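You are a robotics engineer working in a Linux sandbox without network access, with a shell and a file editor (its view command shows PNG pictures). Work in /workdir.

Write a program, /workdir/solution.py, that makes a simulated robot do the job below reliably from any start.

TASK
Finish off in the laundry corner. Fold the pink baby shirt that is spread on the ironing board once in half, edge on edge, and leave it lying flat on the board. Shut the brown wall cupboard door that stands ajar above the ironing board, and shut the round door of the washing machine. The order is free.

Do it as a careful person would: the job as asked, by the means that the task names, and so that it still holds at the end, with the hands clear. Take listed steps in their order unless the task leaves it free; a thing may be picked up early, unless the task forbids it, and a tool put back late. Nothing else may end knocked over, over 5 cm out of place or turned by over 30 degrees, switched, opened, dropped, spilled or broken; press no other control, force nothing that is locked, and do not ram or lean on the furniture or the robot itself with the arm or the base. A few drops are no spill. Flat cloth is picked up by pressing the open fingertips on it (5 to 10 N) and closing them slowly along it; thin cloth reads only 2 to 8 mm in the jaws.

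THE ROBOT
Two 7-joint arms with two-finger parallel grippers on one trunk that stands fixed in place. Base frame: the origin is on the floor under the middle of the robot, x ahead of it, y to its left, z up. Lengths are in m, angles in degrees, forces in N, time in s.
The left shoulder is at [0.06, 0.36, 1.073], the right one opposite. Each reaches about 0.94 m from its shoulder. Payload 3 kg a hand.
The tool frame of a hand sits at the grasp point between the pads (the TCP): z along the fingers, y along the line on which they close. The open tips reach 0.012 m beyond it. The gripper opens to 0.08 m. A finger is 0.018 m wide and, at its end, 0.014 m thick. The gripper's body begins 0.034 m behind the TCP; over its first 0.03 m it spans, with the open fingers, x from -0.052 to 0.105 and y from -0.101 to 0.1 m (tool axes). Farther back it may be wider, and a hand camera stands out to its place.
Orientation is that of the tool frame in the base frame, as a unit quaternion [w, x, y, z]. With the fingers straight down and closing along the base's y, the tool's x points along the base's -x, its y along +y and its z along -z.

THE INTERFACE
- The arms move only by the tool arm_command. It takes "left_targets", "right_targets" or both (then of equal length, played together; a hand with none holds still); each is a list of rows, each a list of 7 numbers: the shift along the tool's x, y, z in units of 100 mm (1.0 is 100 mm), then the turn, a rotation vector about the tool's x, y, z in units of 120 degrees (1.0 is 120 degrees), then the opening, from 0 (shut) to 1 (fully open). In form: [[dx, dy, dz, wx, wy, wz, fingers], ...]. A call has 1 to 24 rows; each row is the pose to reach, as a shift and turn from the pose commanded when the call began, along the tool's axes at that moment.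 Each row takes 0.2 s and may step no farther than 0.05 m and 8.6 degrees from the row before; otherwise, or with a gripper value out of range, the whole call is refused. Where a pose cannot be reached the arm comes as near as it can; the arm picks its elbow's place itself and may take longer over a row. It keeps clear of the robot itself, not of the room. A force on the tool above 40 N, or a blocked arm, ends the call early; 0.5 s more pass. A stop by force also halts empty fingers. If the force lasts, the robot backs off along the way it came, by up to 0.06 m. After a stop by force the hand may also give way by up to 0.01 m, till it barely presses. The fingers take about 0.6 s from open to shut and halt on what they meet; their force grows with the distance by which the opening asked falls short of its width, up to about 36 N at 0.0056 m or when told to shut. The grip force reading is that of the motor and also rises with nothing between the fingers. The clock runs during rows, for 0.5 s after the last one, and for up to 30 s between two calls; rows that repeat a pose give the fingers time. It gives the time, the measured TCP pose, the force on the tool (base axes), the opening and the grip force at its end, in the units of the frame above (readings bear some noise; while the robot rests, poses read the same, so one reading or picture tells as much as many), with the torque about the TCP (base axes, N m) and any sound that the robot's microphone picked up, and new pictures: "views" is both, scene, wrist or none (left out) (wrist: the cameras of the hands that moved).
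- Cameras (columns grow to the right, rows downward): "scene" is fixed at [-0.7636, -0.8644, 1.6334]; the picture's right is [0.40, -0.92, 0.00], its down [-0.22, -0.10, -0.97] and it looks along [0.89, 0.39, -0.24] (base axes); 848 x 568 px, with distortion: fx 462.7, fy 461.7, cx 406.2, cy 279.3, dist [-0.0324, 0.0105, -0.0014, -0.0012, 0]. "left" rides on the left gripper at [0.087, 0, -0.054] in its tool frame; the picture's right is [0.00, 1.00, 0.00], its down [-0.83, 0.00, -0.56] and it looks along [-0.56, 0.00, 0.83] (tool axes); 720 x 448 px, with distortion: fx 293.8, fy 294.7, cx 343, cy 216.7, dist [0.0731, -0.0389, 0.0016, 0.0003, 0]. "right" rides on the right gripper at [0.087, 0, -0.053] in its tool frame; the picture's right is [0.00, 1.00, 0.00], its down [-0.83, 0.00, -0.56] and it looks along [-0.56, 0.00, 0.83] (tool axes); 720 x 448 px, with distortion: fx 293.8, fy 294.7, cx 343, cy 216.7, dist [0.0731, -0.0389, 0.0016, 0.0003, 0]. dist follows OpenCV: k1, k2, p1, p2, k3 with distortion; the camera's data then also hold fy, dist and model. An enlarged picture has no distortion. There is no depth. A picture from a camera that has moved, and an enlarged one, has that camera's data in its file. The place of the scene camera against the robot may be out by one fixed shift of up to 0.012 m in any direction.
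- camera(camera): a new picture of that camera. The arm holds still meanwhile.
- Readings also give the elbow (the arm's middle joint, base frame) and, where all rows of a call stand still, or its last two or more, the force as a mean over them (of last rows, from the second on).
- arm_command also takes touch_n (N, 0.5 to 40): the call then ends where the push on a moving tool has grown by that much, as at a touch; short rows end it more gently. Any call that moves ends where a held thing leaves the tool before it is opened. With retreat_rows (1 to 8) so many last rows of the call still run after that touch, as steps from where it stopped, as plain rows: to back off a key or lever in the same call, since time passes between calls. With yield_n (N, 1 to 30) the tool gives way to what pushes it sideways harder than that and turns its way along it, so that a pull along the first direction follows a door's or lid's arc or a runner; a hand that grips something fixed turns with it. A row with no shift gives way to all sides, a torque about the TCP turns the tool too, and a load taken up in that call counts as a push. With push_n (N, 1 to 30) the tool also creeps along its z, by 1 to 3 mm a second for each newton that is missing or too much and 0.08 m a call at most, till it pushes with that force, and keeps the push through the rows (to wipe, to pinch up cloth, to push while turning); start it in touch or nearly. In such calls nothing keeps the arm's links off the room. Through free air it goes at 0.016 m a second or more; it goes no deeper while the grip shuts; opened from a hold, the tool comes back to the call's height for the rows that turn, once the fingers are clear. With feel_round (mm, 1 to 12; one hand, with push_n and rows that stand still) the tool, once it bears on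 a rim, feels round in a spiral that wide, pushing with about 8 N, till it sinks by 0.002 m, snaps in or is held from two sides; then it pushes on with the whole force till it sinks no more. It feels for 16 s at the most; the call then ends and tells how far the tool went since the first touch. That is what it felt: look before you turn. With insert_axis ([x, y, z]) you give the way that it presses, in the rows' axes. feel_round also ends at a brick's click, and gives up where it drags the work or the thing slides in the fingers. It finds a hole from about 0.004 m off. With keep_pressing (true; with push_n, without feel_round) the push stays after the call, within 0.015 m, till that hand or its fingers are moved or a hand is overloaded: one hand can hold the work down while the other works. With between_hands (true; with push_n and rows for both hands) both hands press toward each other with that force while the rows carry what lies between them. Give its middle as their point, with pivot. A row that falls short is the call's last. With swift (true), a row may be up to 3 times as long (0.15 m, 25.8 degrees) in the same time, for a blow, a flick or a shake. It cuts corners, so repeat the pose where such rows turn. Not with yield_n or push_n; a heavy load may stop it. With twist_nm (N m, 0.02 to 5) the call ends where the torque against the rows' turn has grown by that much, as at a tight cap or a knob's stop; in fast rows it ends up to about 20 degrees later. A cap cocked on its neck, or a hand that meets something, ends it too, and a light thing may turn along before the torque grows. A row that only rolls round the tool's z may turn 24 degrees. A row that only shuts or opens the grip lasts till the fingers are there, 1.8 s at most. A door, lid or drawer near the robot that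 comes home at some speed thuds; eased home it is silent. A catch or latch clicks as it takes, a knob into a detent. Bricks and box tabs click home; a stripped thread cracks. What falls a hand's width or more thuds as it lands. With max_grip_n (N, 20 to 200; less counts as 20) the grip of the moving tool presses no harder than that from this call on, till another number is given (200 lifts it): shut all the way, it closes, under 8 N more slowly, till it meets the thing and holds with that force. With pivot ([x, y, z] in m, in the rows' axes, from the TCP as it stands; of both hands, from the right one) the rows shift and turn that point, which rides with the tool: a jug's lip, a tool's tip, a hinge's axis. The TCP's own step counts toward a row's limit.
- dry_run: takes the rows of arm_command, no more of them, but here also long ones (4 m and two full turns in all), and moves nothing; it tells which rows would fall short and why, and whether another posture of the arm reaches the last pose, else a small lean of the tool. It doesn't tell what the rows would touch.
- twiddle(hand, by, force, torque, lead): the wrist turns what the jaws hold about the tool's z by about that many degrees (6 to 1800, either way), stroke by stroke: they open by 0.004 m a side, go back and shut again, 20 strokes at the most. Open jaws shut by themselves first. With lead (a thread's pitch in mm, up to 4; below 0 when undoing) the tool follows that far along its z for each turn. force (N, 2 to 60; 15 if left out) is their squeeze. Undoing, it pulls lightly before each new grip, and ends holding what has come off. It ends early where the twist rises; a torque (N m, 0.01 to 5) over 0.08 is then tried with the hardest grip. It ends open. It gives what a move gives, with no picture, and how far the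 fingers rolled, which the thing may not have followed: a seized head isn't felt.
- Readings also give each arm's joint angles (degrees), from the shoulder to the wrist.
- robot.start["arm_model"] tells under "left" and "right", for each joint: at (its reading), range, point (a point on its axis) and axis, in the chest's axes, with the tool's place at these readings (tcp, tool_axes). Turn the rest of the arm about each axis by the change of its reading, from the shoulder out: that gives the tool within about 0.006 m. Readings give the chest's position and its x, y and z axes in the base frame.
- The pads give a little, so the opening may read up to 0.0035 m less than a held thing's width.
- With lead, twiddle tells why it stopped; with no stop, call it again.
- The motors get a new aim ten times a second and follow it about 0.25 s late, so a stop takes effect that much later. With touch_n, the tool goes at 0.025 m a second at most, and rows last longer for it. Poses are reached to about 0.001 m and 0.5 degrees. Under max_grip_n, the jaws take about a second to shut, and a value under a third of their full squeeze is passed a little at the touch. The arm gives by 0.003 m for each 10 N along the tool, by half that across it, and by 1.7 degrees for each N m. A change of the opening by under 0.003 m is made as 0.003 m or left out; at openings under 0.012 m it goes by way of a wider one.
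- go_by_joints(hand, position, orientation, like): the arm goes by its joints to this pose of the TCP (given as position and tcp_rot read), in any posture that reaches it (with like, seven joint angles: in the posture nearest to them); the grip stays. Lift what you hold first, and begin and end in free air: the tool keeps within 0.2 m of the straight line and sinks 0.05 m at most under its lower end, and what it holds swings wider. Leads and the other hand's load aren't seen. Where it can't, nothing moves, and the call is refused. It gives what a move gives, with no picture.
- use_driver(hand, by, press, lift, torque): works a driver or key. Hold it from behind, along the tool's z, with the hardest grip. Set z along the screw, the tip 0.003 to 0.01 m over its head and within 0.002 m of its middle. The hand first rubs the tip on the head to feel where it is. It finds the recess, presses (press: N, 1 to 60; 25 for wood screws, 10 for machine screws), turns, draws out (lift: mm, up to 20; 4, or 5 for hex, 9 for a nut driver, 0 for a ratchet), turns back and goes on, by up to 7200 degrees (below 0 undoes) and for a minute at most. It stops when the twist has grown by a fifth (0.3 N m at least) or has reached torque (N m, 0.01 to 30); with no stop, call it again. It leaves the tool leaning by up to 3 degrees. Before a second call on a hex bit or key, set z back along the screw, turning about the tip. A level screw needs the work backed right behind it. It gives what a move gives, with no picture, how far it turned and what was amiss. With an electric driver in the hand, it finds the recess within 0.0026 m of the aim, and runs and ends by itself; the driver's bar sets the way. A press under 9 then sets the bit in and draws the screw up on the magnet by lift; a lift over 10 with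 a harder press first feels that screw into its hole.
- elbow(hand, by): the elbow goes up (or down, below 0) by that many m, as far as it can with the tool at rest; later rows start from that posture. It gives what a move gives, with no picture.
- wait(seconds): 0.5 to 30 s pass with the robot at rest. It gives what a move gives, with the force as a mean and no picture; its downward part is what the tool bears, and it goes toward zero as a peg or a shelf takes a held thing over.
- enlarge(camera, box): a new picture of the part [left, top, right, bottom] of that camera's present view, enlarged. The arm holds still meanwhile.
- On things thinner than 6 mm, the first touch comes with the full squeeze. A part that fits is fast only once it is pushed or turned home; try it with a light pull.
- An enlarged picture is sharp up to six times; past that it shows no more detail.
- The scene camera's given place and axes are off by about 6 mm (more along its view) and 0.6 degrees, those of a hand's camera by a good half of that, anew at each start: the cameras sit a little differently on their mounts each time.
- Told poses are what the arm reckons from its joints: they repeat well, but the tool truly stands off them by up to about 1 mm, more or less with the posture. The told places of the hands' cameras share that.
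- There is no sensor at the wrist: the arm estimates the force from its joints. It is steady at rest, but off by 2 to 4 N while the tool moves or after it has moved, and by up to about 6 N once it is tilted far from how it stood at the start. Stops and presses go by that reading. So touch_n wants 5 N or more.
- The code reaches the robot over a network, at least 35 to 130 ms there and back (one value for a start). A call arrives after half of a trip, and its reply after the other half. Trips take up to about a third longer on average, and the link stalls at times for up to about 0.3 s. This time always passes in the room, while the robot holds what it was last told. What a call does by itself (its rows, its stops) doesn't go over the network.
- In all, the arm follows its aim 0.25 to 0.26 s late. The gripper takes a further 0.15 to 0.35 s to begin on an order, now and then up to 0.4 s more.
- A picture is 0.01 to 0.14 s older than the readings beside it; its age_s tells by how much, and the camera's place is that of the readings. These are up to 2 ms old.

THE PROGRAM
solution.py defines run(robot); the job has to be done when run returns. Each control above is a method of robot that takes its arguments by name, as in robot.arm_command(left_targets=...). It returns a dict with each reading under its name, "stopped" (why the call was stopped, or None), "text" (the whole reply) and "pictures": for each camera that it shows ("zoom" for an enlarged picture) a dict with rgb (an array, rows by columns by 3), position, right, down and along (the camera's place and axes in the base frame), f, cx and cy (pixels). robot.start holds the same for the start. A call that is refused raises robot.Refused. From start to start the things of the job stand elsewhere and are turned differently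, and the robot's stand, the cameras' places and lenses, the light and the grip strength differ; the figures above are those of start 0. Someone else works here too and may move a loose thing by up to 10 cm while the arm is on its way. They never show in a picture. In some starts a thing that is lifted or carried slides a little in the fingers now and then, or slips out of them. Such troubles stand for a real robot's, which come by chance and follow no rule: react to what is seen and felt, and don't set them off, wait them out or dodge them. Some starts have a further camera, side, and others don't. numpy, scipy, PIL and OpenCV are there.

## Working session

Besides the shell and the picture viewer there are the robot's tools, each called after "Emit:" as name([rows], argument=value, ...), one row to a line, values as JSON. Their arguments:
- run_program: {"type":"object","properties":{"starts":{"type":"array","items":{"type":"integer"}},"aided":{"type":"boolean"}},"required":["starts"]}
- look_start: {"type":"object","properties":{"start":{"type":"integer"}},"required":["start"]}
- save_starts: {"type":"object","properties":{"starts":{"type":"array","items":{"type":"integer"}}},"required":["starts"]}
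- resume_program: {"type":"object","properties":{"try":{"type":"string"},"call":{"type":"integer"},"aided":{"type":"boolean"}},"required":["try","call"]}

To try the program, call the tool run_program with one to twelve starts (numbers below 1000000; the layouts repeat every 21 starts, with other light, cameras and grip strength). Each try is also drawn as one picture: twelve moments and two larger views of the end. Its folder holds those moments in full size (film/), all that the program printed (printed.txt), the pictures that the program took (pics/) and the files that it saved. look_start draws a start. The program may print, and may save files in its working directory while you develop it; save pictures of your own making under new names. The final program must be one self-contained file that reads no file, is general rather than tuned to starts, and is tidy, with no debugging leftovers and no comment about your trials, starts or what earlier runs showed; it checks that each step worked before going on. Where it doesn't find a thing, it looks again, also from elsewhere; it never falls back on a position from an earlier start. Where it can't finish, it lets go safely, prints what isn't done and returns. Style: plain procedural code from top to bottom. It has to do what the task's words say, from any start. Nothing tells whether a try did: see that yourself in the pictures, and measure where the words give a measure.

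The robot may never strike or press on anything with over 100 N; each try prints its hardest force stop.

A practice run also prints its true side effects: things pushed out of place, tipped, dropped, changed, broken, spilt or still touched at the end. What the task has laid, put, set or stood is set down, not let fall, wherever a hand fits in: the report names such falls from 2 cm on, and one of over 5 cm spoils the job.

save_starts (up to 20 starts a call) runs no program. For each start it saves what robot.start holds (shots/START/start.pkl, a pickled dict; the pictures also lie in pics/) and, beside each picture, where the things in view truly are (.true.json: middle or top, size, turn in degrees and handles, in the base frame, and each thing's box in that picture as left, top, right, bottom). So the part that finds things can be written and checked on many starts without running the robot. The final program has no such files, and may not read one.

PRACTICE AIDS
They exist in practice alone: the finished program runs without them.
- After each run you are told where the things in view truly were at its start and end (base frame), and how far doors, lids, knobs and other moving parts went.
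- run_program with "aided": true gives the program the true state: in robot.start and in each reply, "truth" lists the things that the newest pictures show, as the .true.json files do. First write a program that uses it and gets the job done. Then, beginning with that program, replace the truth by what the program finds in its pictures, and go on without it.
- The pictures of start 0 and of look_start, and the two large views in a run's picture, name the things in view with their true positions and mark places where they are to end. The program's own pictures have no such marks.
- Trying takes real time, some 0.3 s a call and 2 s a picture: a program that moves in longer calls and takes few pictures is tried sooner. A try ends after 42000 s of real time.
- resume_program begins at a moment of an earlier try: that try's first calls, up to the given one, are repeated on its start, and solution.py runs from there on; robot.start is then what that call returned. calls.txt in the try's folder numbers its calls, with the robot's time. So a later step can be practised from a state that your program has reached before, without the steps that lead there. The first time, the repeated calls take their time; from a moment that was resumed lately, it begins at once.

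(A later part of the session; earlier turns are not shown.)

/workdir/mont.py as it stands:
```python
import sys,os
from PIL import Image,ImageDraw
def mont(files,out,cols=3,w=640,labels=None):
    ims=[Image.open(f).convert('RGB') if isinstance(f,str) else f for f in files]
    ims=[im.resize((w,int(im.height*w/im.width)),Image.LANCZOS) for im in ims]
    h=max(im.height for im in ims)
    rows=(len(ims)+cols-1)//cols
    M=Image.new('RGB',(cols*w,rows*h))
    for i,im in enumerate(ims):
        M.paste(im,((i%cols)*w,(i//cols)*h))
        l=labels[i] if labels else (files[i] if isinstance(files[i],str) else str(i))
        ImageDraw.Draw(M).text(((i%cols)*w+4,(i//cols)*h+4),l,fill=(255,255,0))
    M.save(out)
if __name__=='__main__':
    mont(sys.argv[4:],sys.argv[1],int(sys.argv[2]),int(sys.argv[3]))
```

View /workdir/view/scene_a.png

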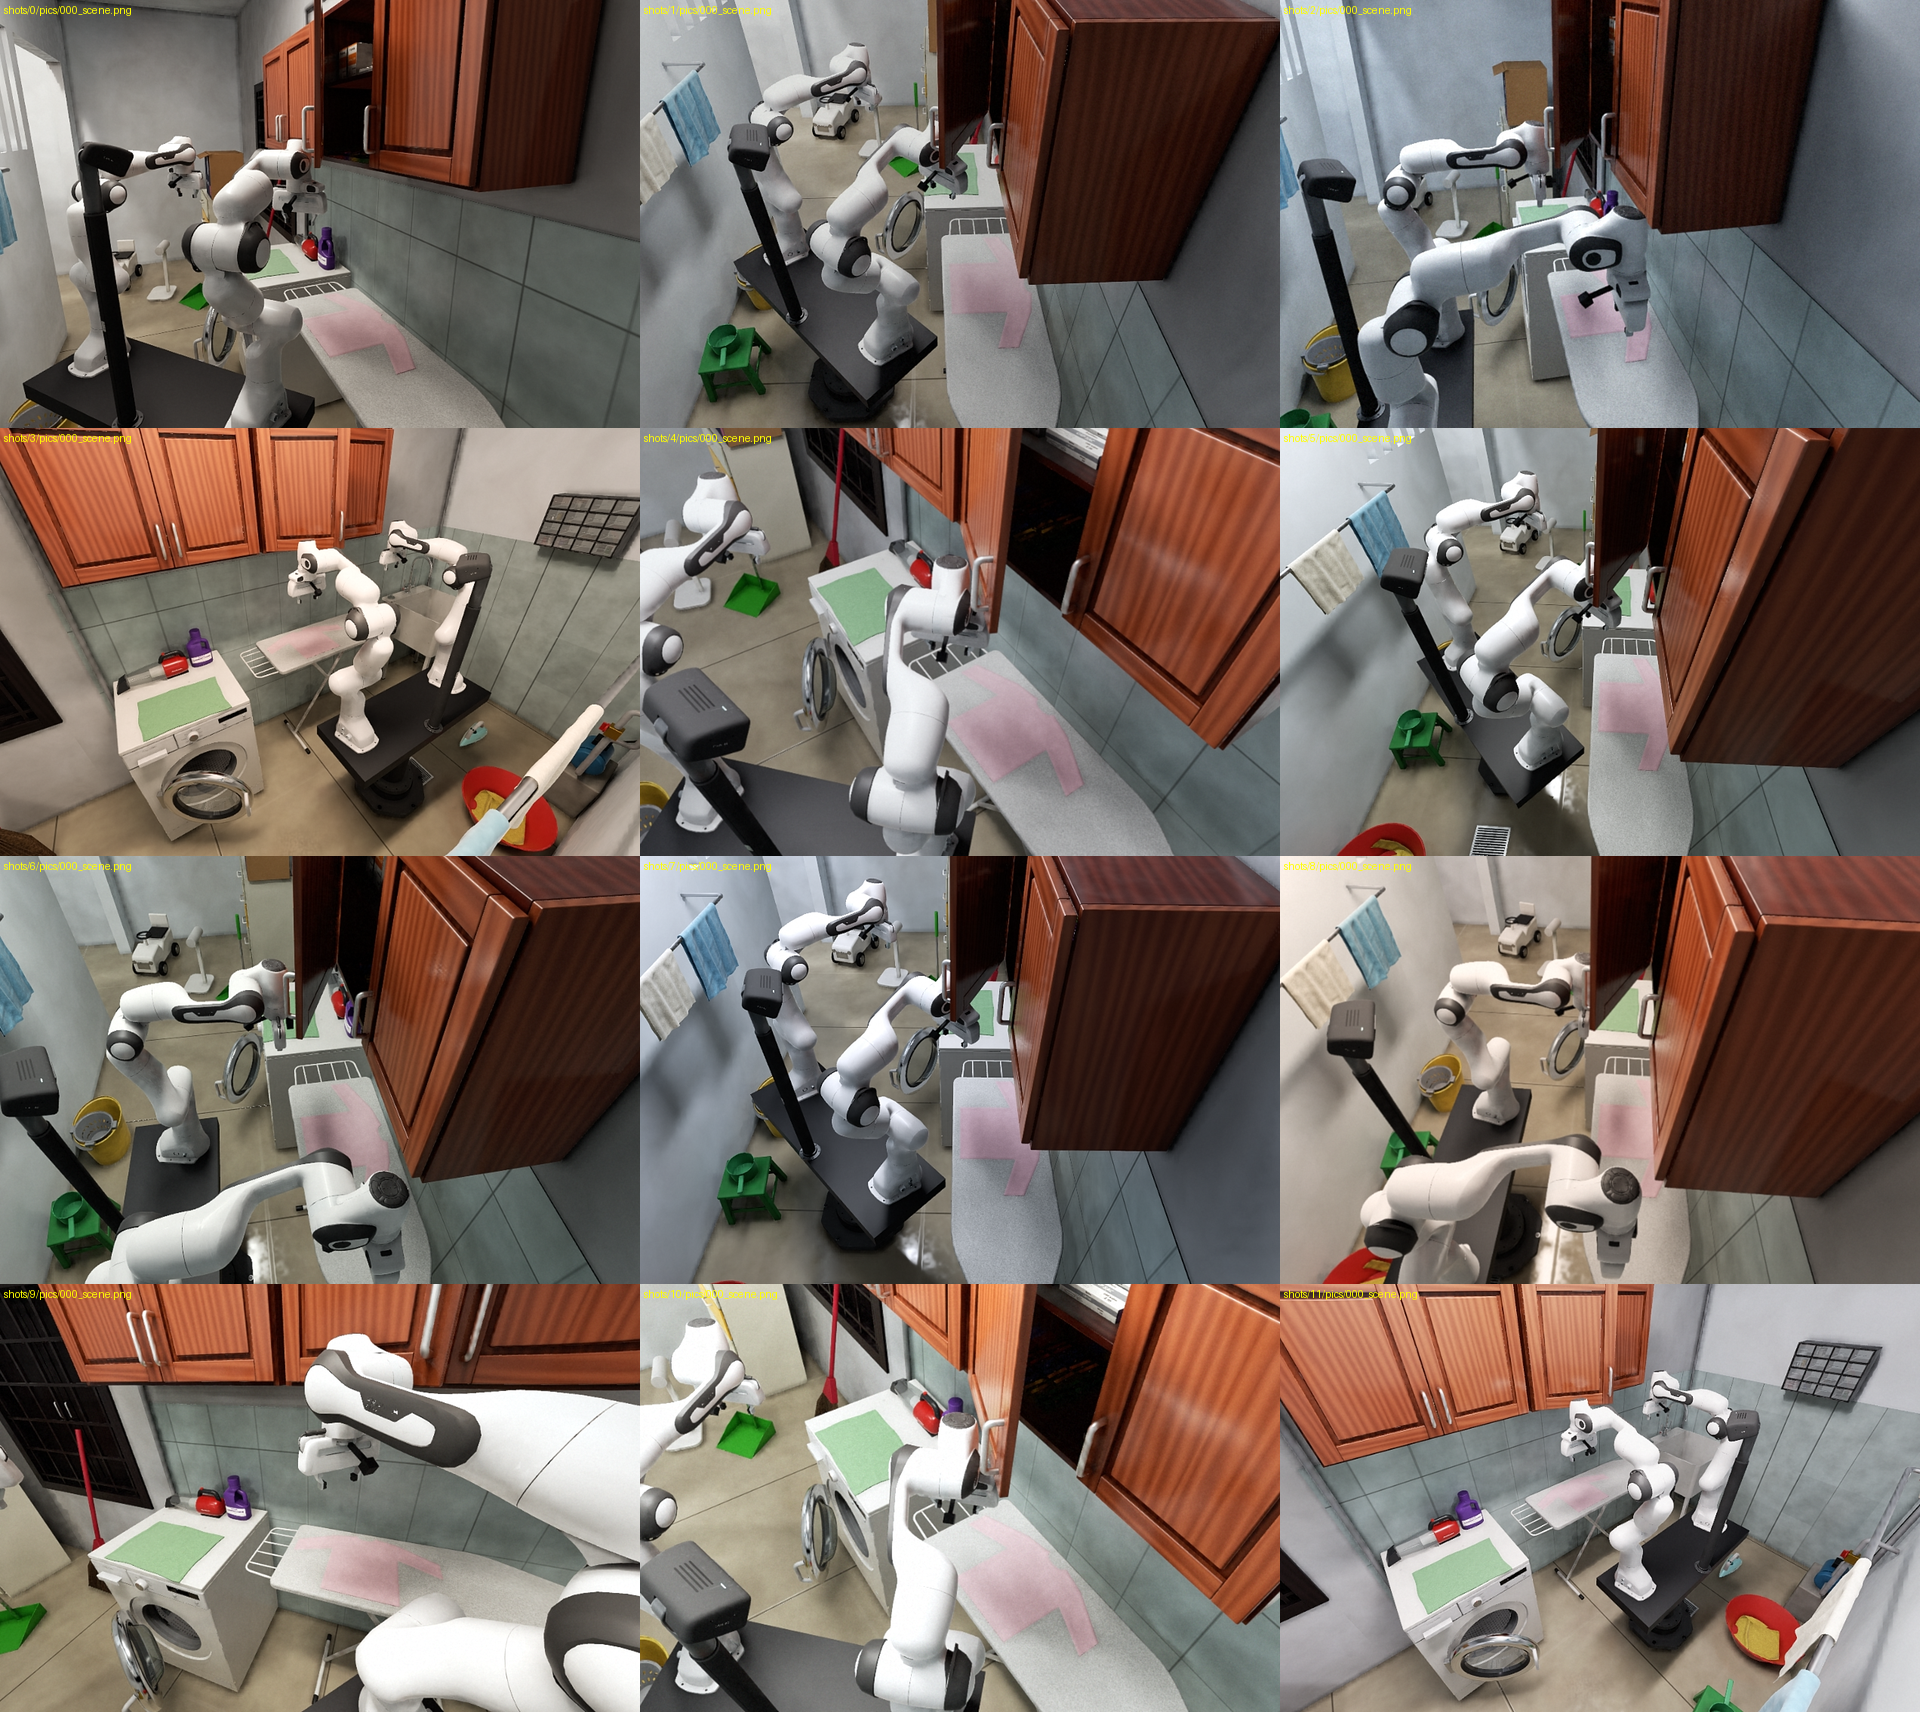

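View /workdir/view/right_a.png

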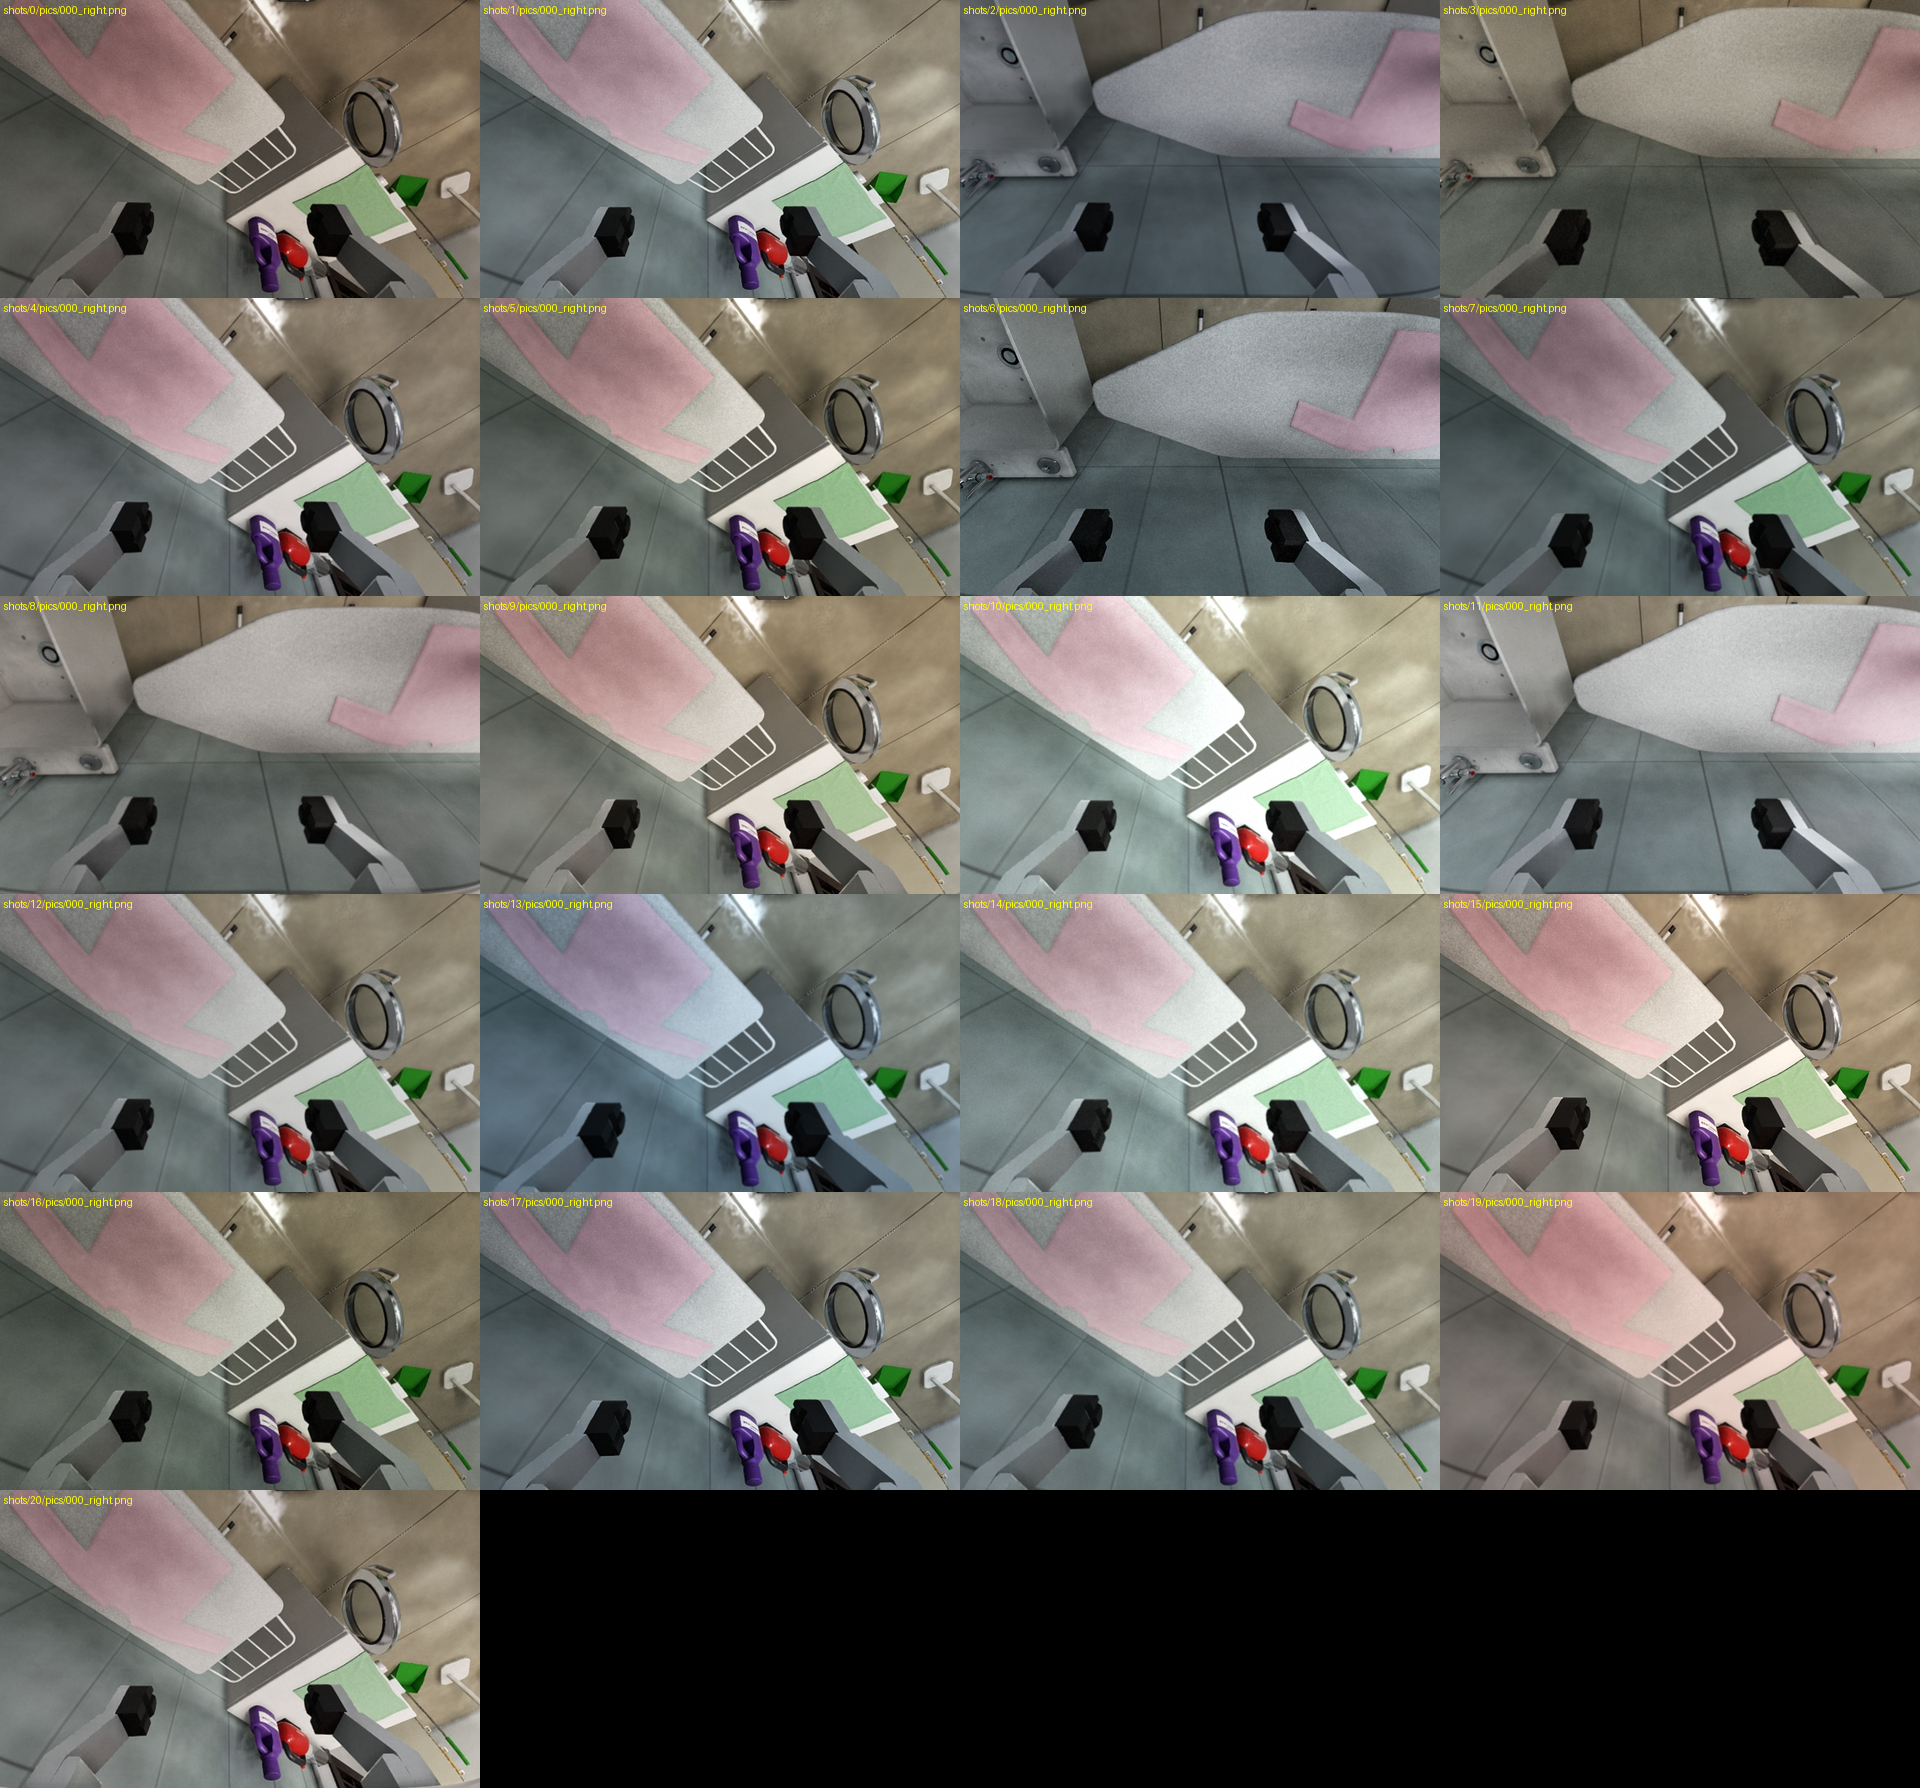

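View /workdir/view/left_a.png

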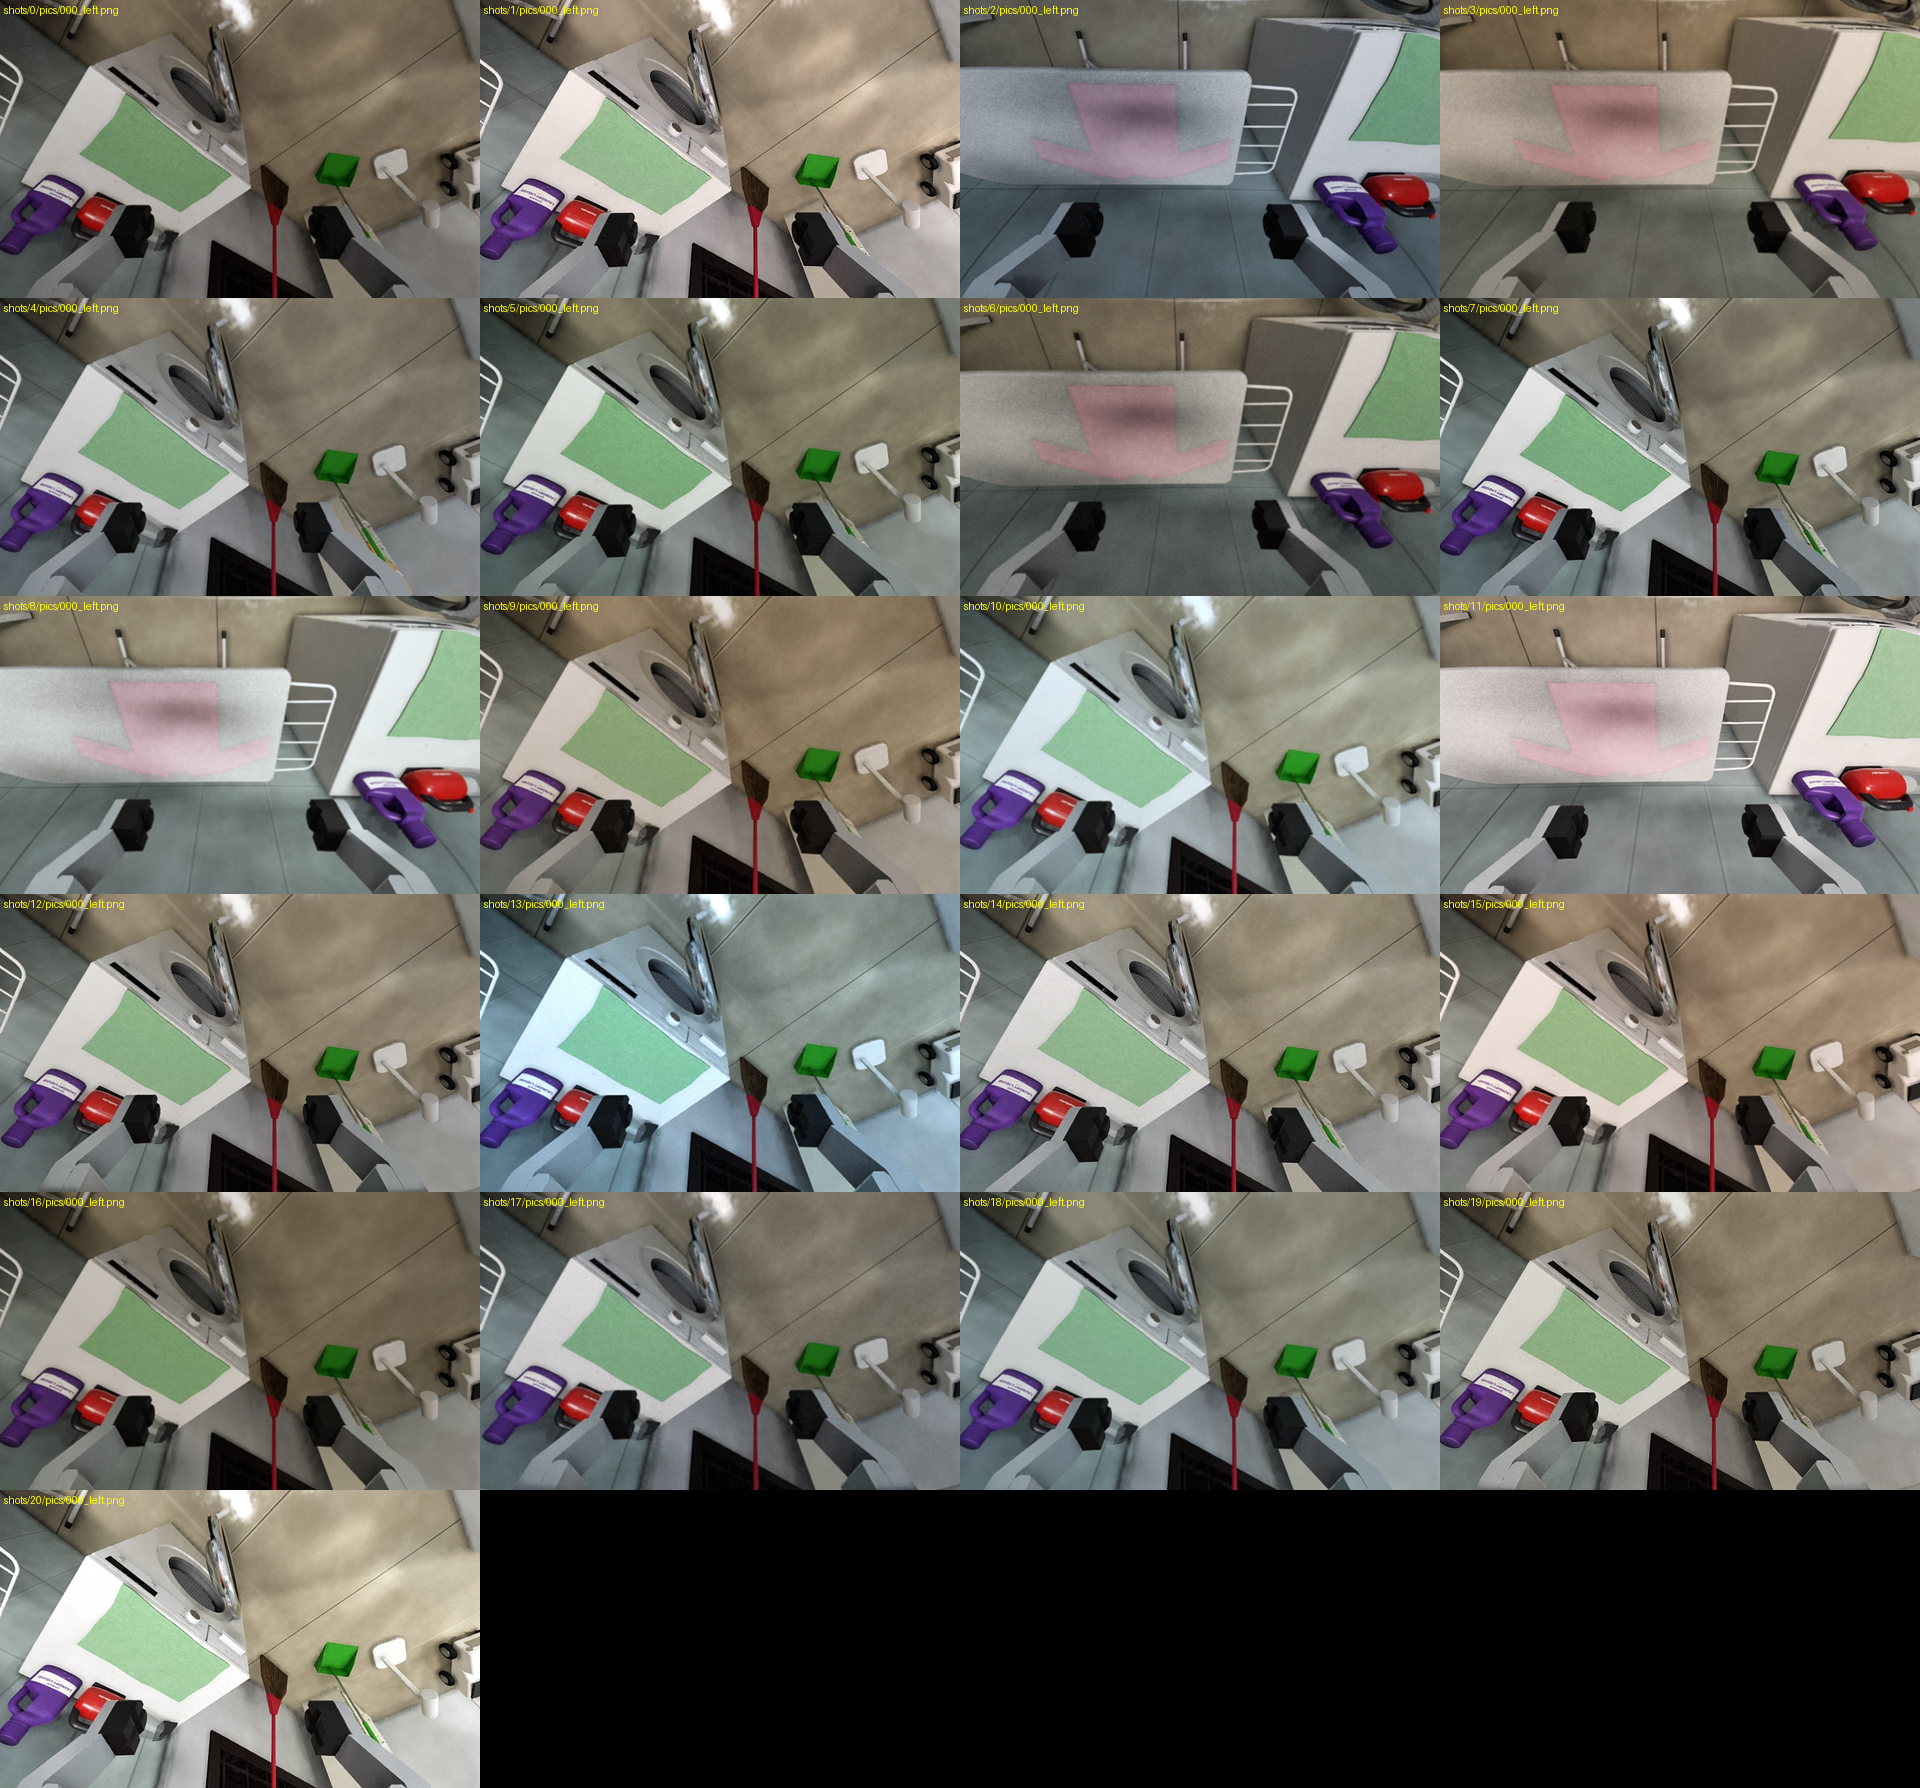

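```bash
cd /workdir; python3 -c "
from PIL import Image
a=Image.open('shots/3/pics/000_scene.png').crop((100,0,700,568)).resize((1200,1136),Image.LANCZOS); a.save('view/a.png')
"
```

```text
(no output)
```

View /workdir/view/a.png

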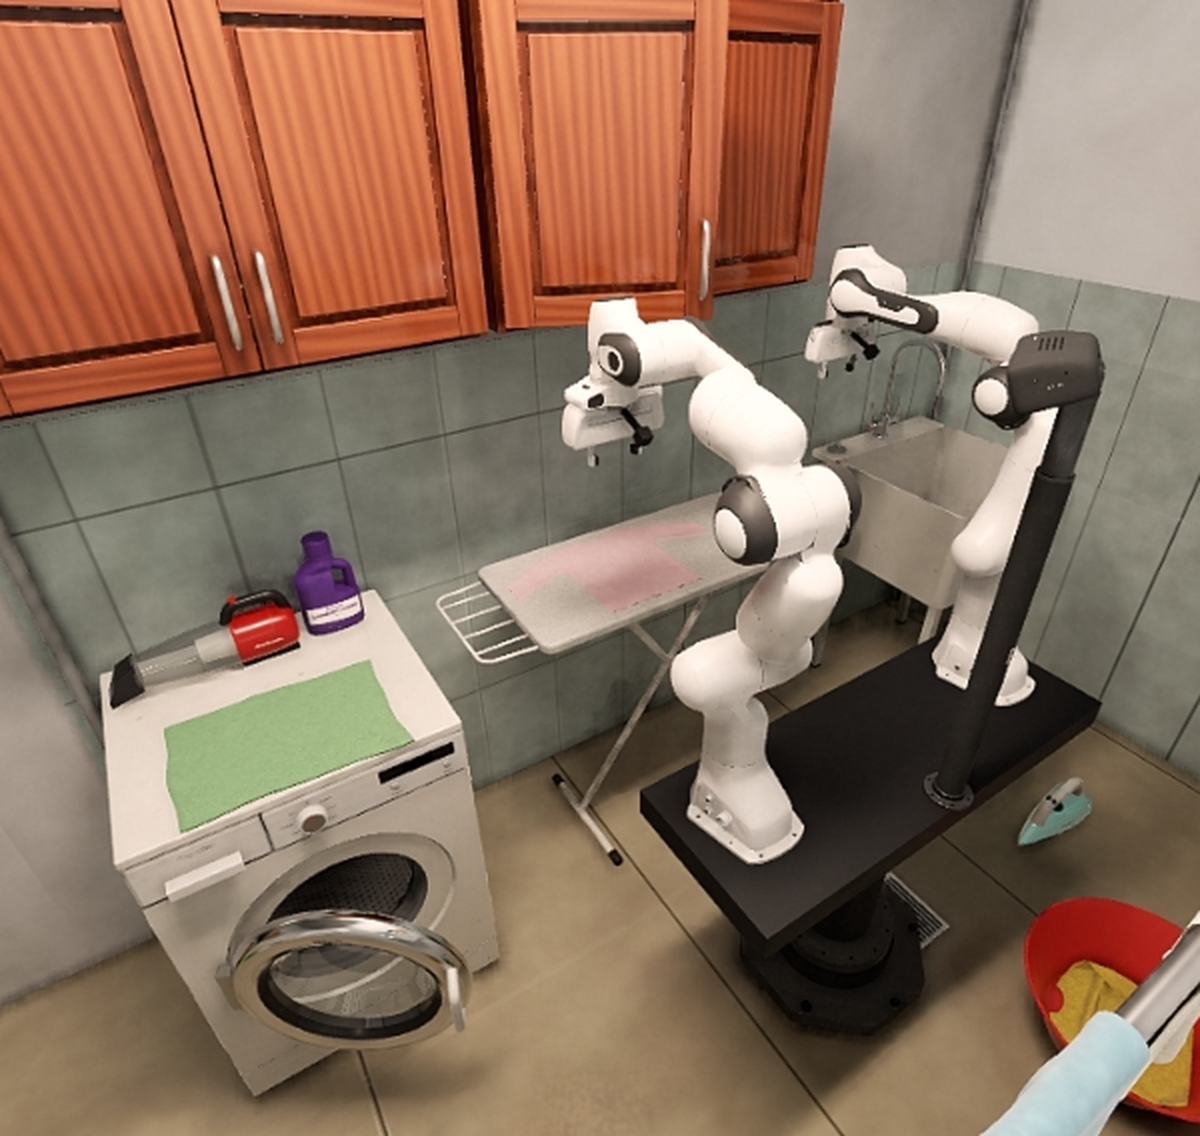

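```bash
cd /workdir; mkdir -p dev; cat > dev/lib.py <<'E'
import numpy as np
import cv2
from scipy.spatial.transform import Rotation as Rot

UP = np.array([0., 0., 1.])
S = {}

def unit(v):
    v = np.asarray(v, float); return v / np.linalg.norm(v)
def rot(axis, deg):
    return Rot.from_rotvec(unit(axis) * np.radians(deg)).as_matrix()
def frame(z, xhint):
    z = unit(z); x = np.asarray(xhint, float); x = unit(x - z * (x @ z))
    return np.column_stack([x, np.cross(z, x), z])
def quat(R):
    x, y, z, w = Rot.from_matrix(R).as_quat(); return [float(w), float(x), float(y), float(z)]
def note(r):
    S.update({k: v for k, v in r.items() if k != 'pictures'}); return r
def pose(h):
    w, x, y, z = S[h + '_tcp_rot']
    return np.array(S[h + '_position'], float), Rot.from_quat([x, y, z, w]).as_matrix()
def status(h, tag=''):
    p, R = pose(h)
    print(f"[{S['time']:.1f}] {tag} {h} p={np.round(p,4)} z={np.round(R[:,2],2)} x={np.round(R[:,0],2)} F={S[h+'_ft_force']} w={S[h+'_gripper_width']} g={S[h+'_grasp_force']} q={S[h+'_joint angles']} el={S[h+'_elbow']} stop={S.get('stopped')}")
def steps(p0, R0, way, step=0.04, turn=7.5):
    out = []
    for p, R in way:
        rv = Rot.from_matrix(R0.T @ R).as_rotvec()
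        n = int(max(1, np.ceil(np.linalg.norm(p - p0) / step), np.ceil(np.degrees(np.linalg.norm(rv)) / turn)))
        for k in range(1, n + 1):
            out.append((p0 + (p - p0) * k / n, R0 @ Rot.from_rotvec(rv * k / n).as_matrix()))
        p0, R0 = p, R
    return out
def rows_of(p0, R0, poses, grips):
    return [[*map(float, R0.T @ (p - p0) / 0.1), *map(float, Rot.from_matrix(R0.T @ R).as_rotvec() / np.radians(120)), float(g)] for (p, R), g in zip(poses, grips)]
GRIP = {'left': 1.0, 'right': 1.0}
def move(robot, h, way, grip=None, step=0.04, turn=7.5, **kw):
    if grip is not None: GRIP[h] = grip
    way = [(np.asarray(p, float), R) for p, R in way]
    ps = steps(*pose(h), way, step, turn)
    while ps:
        part, ps = ps[:24], ps[24:]
        k = dict(kw)
        if ps: k.pop('views', None)
        r = note(robot.arm_command(**{h + '_targets': rows_of(*pose(h), part, [GRIP[h]] * len(part))}, **k))
        if r['stopped']: break
    return r
def hold(robot, h, grips, **kw):
    GRIP[h] = grips[-1]
    return note(robot.arm_command(**{h + '_targets': [[0, 0, 0, 0, 0, 0, float(g)] for g in grips]}, **kw))

def fk(m, q):
    R = np.eye(3); t = np.zeros(3); pts = []; axs = []
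    for a, p, at, qi in zip(m['axis'], m['point'], m['at'], q):
        pts.append(R @ p + t); axs.append(R @ a)
        Ri = Rot.from_rotvec(a * np.radians(qi - at)).as_matrix()
        t = R @ (p - Ri @ p) + t; R = R @ Ri
    return R @ m['tcp'] + t, R @ m['axes'], np.array(pts), np.array(axs)
def arm_model(start, h):
    m = start['arm_model'][h]; c = np.array(start['chest position'])
    return dict(axis=np.array([unit(a) for a in m['axis']]), point=np.array(m['point']) + c, at=np.array(m['at']),
                tcp=np.array(m['tcp']) + c, axes=Rot.from_matrix(np.array(m['tool_axes']).T).as_matrix(), range=np.array(m['range']))
def ik(m, p, R, q, n=60):
    q = np.array(q, float); lo, hi = m['range'].T
    for _ in range(n):
        pp, RR, pts, axs = fk(m, q)
        e = np.r_[p - pp, 0.3 * Rot.from_matrix(R @ RR.T).as_rotvec()]
        if np.linalg.norm(e) < 3e-4: break
        J = np.vstack([np.cross(axs, pp - pts).T, 0.3 * axs.T])
        dq = np.degrees(J.T @ np.linalg.solve(J @ J.T + 4e-4 * np.eye(6), e))
        q = np.clip(q + dq * min(1, 15 / (np.abs(dq).max() + 1e-9)), lo + 2, hi - 2)
    return q, np.linalg.norm(e)

def truth(r, name):
    for t in r.get('truth', []):
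        if t['name'] == name: return t
def room_frame(start):
    # development only: B-frame -> base
    if start['left_position'][0] > 0.5:
        Q = rot(UP, -45); return (lambda p: Q @ (np.asarray(p, float) - [0, .3, 0])), Q
    return (lambda p: np.asarray(p, float)), np.eye(3)
E
cat > dev/reach.py <<'E'
import pickle,sys
sys.path.insert(0,'dev')
from lib import *
for st,h in((0,'right'),(2,'left'),(0,'left'),(2,'right')):
    s=pickle.load(open(f'shots/{st}/start.pkl','rb'))
    W,Q=room_frame(s); m=arm_model(s,h)
    print(st,h)
    for name,p in dict(midR=(.63,.08),midL=(.63,.32),hemR=(.535,.085),hemL=(.535,.315),slR=(.77,-.06),slL=(.77,.46)).items():
        out=[]
        for yaw in range(-180,180,45):
            R=Q@frame([0,0,-1],rot(UP,yaw)@[-1,0,0])
            q,e=ik(m,W([*p,.892]),R,m['at'])
            mar=np.min(np.minimum(q-m['range'][:,0],m['range'][:,1]-q))
            out.append(f'{yaw}:{"ok" if e<1e-3 else "--"}({mar:.0f},{q[3]:.0f})')
        print('  ',name,' '.join(out))
E
python3 dev/reach.py
```

```text
0 right
   midR -180:ok(12,162) -135:ok(13,161) -90:ok(6,168) -45:ok(6,168) 0:ok(6,168) 45:ok(7,167) 90:ok(9,165) 135:ok(11,163)
   midL -180:ok(19,155) -135:ok(20,154) -90:--(2,155) -45:ok(19,155) 0:ok(19,155) 45:ok(19,155) 90:ok(19,155) 135:ok(19,155)
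   hemR -180:--(2,172) -135:--(2,172) -90:--(2,172) -45:--(2,172) 0:--(2,172) 45:--(2,172) 90:--(2,172) 135:--(2,172)
   hemL -180:ok(7,167) -135:ok(8,166) -90:ok(2,168) -45:ok(6,168) 0:ok(5,169) 45:ok(5,169) 90:ok(5,169) 135:ok(6,168)
   slR -180:ok(40,132) -135:ok(14,132) -90:ok(36,138) -45:ok(36,138) 0:ok(36,138) 45:ok(37,137) 90:ok(38,136) 135:ok(40,134)
   slL -180:ok(56,115) -135:ok(9,115) -90:--(2,116) -45:ok(34,116) 0:ok(58,116) 45:ok(58,116) 90:ok(58,116) 135:ok(58,116)
2 left
   midR -180:ok(55,108) -135:ok(66,108) -90:ok(66,108) -45:ok(66,108) 0:ok(66,108) 45:ok(42,108) 90:ok(2,108) 135:--(2,103)
   midL -180:ok(27,123) -135:ok(51,123) -90:ok(51,123) -45:ok(51,123) 0:ok(51,123) 45:ok(51,123) 90:ok(23,123) 135:--(2,121)
   hemR -180:ok(46,128) -135:ok(46,128) -90:ok(46,128) -45:ok(46,128) 0:ok(47,127) 45:ok(37,127) 90:--(2,127) 135:--(2,123)
   hemL -180:ok(30,142) -135:ok(32,142) -90:ok(32,142) -45:ok(32,142) 0:ok(32,142) 45:ok(32,142) 90:ok(22,142) 135:--(2,142)
   slR -180:--(14,20) -135:--(12,18) -90:--(30,36) -45:--(30,36) 0:--(29,35) 45:--(13,19) 90:--(2,34) 135:--(2,28)
   slL -180:ok(17,85) -135:ok(58,85) -90:ok(57,85) -45:ok(57,85) 0:ok(58,85) 45:ok(58,85) 90:ok(40,85) 135:ok(2,84)
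0 left
   midR -180:--(2,30) -135:--(2,20) -90:--(18,24) -45:--(19,25) 0:--(14,20) 45:--(26,32) 90:--(2,19) 135:--(2,16)
   midL -180:--(2,23) -135:--(2,32) -90:--(8,14) -45:--(9,15) 0:--(9,15) 45:--(13,19) 90:--(10,38) 135:--(2,37)
   hemR -180:--(2,23) -135:--(2,23) -90:--(31,38) -45:--(18,24) 0:--(10,16) 45:--(10,16) 90:--(2,37) 135:--(2,18)
   hemL -180:--(2,44) -135:--(2,46) -90:ok(33,44) -45:ok(33,44) 0:ok(33,44) 45:ok(33,44) 90:ok(2,44) 135:--(2,42)
   slR -180:--(2,18) -135:--(2,19) -90:--(7,13) -45:--(7,13) 0:--(7,13) 45:--(13,19) 90:--(2,34) 135:--(2,25)
   slL -180:--(2,24) -135:--(2,32) -90:--(10,16) -45:--(11,17) 0:--(11,17) 45:--(15,21) 90:--(20,36) 135:--(2,28)
2 right
   midR -180:--(2,80) -135:--(2,79) -90:--(2,83) -45:ok(30,84) 0:ok(56,84) 45:ok(56,84) 90:ok(56,84) 135:ok(56,83)
   midL -180:--(2,24) -135:--(2,34) -90:--(2,17) -45:--(10,16) 0:--(23,29) 45:--(31,37) 90:--(32,40) 135:--(22,28)
   hemR -180:--(2,99) -135:--(2,99) -90:--(2,103) -45:ok(22,104) 0:ok(67,104) 45:ok(67,104) 90:ok(67,104) 135:ok(68,104)
   hemL -180:--(2,30) -135:--(2,28) -90:--(2,23) -45:--(18,34) 0:--(14,20) 45:--(15,21) 90:--(14,20) 135:--(31,37)
   slR -180:--(2,60) -135:--(2,59) -90:ok(5,63) -45:ok(46,63) 0:ok(45,63) 45:ok(45,63) 90:ok(45,63) 135:ok(45,63)
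   slL -180:--(2,20) -135:--(2,37) -90:--(2,37) -45:--(13,19) 0:--(29,38) 45:--(28,36) 90:--(28,36) 135:--(28,36)
```

```bash
cd /workdir; cat > dev/e1.py <<'E'
def shirt_truth(r):
    t = truth(r, 'pink baby shirt')
    if t: print('   shirt', {k: v for k, v in t.items() if k not in ('name', 'box', 'corners')})

def run(robot):
    note(robot.start)
    W, Q = room_frame(robot.start)
    h = 'right' if robot.start['left_position'][0] > 0.5 else 'left'
    D = Q @ frame([0, 0, -1], [-1, 0, 0])
    p, R = pose(h)
    move(robot, h, [(p + [0, 0, -0.15], R)])
    status(h, 'down')
    V = Q @ frame([-0.35, 0, -0.93], [-1, 0, 0])
    r = move(robot, h, [(W([0.66, 0.2, 1.17]), V)], views='wrist'); status(h, 'look'); shirt_truth(r)
    move(robot, h, [(W([0.66, 0.09, 0.93]), D)], grip=0.5); status(h, 'above')
    r = move(robot, h, [(W([0.66, 0.09, 0.88]), D)], touch_n=6, views='wrist'); status(h, 'touch'); print(r['text'])
    r = hold(robot, h, [0.5] * 3 + list(np.linspace(0.5, 0, 12)) + [0] * 3, push_n=7, views='wrist'); status(h, 'pinch'); print(r['text'])
    p, R = pose(h)
    r = move(robot, h, [(p + Q @ [0, 0.01, 0.04], R)], step=0.01, views='both'); status(h, 'lift'); shirt_truth(r)
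    arc = [(W([0.66, 0.2 - 0.11 * np.cos(a), 0.895 + 0.11 * np.sin(a)]), D) for a in np.radians([40, 60, 90])]
    r = move(robot, h, arc, step=0.015, views='both'); status(h, 'top'); shirt_truth(r)
    arc = [(W([0.66, 0.2 - 0.115 * np.cos(a), 0.895 + 0.09 * np.sin(a)]), D) for a in np.radians([120, 140, 160, 175])]
    r = move(robot, h, arc, step=0.015, views='both'); status(h, 'over'); shirt_truth(r)
    hold(robot, h, [0.1, 0.2, 0.3, 0.4, 0.5, 0.5])
    p, R = pose(h)
    move(robot, h, [(p + [0, 0, 0.08], R)], step=0.02)
    r = move(robot, h, [(W([0.66, 0.25, 1.17]), V)], grip=1, views='both'); status(h, 'look'); shirt_truth(r)
E
cat dev/lib.py dev/e1.py > solution.py
```

```text
(no output)
```

Emit:
run_program(starts=[3], aided=true)

```text
start 3: the program ran to its end; ended at 27 s after 11 calls; force stops 0; side effects: none; picture: runs/003_start3/film.png
truly, at the start (base frame, m): mending cupboard left door middle [0.571, 0.29, 1.774], turned to 25.0 degrees (shut 0.0, open 100.0); washing machine door middle [0.289, 1.065, 0.442], turned to 30.0 degrees (shut 0.0, open 130.0); pink baby shirt middle [0.692, 0.2, 0.88], its own corners [[0.52, 0.33, 0.882], [0.52, 0.07, 0.881], [0.751, -0.083, 0.882], [0.751, 0.483, 0.882]], 100% lying open; ironing board top top [0.68, 0.132, 0.879], turned -90.0 degrees
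truly, at the end (base frame, m): mending cupboard left door middle [0.571, 0.29, 1.774], turned to 25.0 degrees (shut 0.0, open 100.0); washing machine door middle [0.289, 1.065, 0.442], turned to 30.0 degrees (shut 0.0, open 130.0); pink baby shirt middle [0.675, 0.267, 0.886], its own corners [[0.516, 0.308, 0.886], [0.626, 0.205, 0.892], [0.608, 0.132, 0.881], [0.745, 0.468, 0.882]], 56% lying open; ironing board top top [0.68, 0.132, 0.879], turned -90.0 degrees; ironing board middle [0.68, 0.02, 0.439], turned -90.0 degrees
truly, parts that move: mending cupboard left door turns from 0 (shut) to 100 (open) degrees: 25 at the start, 25 to 25 on the way, 25 at the end; washing machine door turns from 0 (shut) to 130 (open) degrees: 30 at the start, 30 to 30 on the way, 30 at the end
-0.01] F=[-1.0, 1.0, 7.1] w=0.0029 g=19.4 q=[20.7, 30.9, 4.0, 102.2, -3.3, 46.6, 26.3] el=[0.276, 0.2728, 1.302] stop=None
time: 14.3
left_position: [0.661, 0.0903, 0.8938]
left_tcp_rot: [0.004, 0.0, 1.0, 0.002]
left_ft_force: [-1.0, 1.0, 7.1]
left_mean force: [-1.22, 0.8, 6.86]
left_moment: [0.22, 0.06, -0.06]
left_gripper_width: 0.0029
left_grasp_force: 19.4
left_joint angles: [20.7, 30.9, 4.0, 102.2, -3.3, 46.6, 26.3]
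left_elbow: [0.276, 0.2728, 1.302]
right_position: [0.5731, -0.3601, 1.3061]
right_tcp_rot: [0.0, 0.0, 1.0, 0.0]
right_ft_force: [0.4, -0.1, -0.3]
right_mean force: [0.37, -0.04, -0.28]
right_moment: [0.17, 0.1, -0.01]
right_gripper_width: 0.08
right_grasp_force: 0.0
right_joint angles: [0.0, -5.7, 0.0, 90.5, 0.0, 95.3, 0.0]
right_elbow: [0.1109, -0.36, 1.396]
left joints allow a turn about the tool's z of: [260.0, -120.0]
chest position: [-0.0001, -0.0, 1.073]
chest axes: [[1.0, 0.0, 0.0001], [0.0, 1.0, 0.0], [-0.0001, 0.0, 1.0]]
[15.9] lift left p=[0.6603 0.1    0.9307] z=[ 0.01  0.   -1.  ] x=[-1.    0.   -0.01] F=[1.4, -1.1, 2.6] w=0.0029 g=19.0 q=[19.8, 26.9, 4.1, 102.6, -2.7, 50.3, 25.1] el=[0.262, 0.2809, 1.318] stop=None
   shirt {'centre': [0.688, 0.192, 0.886], 'top_z': 0.933, 'own_corners': [[0.517, 0.309, 0.888], [0.541, 0.057, 0.88], [0.737, -0.071, 0.881], [0.744, 0.469, 0.882]], 'lies_open': 0.98}
[18.6] top left p=[0.6595 0.1998 1.0054] z=[-0. -0. -1.] x=[-1.  0.  0.] F=[-0.3, -1.5, -0.1] w=0.0029 g=19.1 q=[13.0, 16.1, 2.0, 107.1, -0.5, 57.0, 15.1] el=[0.2222, 0.32, 1.3539] stop=None
   shirt {'centre': [0.68, 0.231, 0.904], 'top_z': 1.008, 'own_corners': [[0.516, 0.306, 0.888], [0.645, 0.166, 0.894], [0.695, 0.064, 0.88], [0.745, 0.468, 0.882]], 'lies_open': 0.65}
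[21.8] over left p=[0.66   0.3144 0.903 ] z=[ 0.    0.01 -1.  ] x=[-1.   -0.01 -0.  ] F=[-1.2, -2.7, 1.0] w=0.0029 g=19.1 q=[5.8, 21.6, -1.5, 115.8, 0.3, 42.6, 4.6] el=[0.252, 0.343, 1.337] stop=None
   shirt {'centre': [0.675, 0.267, 0.886], 'top_z': 0.916, 'own_corners': [[0.516, 0.308, 0.887], [0.626, 0.206, 0.892], [0.608, 0.131, 0.882], [0.745, 0.468, 0.882]], 'lies_open': 0.56}
[27.4] look left p=[0.6602 0.2505 1.1707] z=[-0.35 -0.01 -0.94] x=[-0.94 -0.01  0.35] F=[-0.5, -2.0, -0.2] w=0.08 g=0.1 q=[8.2, 26.1, 1.2, 65.1, 3.2, 109.0, 10.2] el=[0.271, 0.3278, 1.321] stop=None
   shirt {'centre': [0.675, 0.267, 0.886], 'top_z': 0.916, 'own_corners': [[0.516, 0.308, 0.886], [0.626, 0.205, 0.892], [0.608, 0.132, 0.881], [0.745, 0.468, 0.882]], 'lies_open': 0.56}
```

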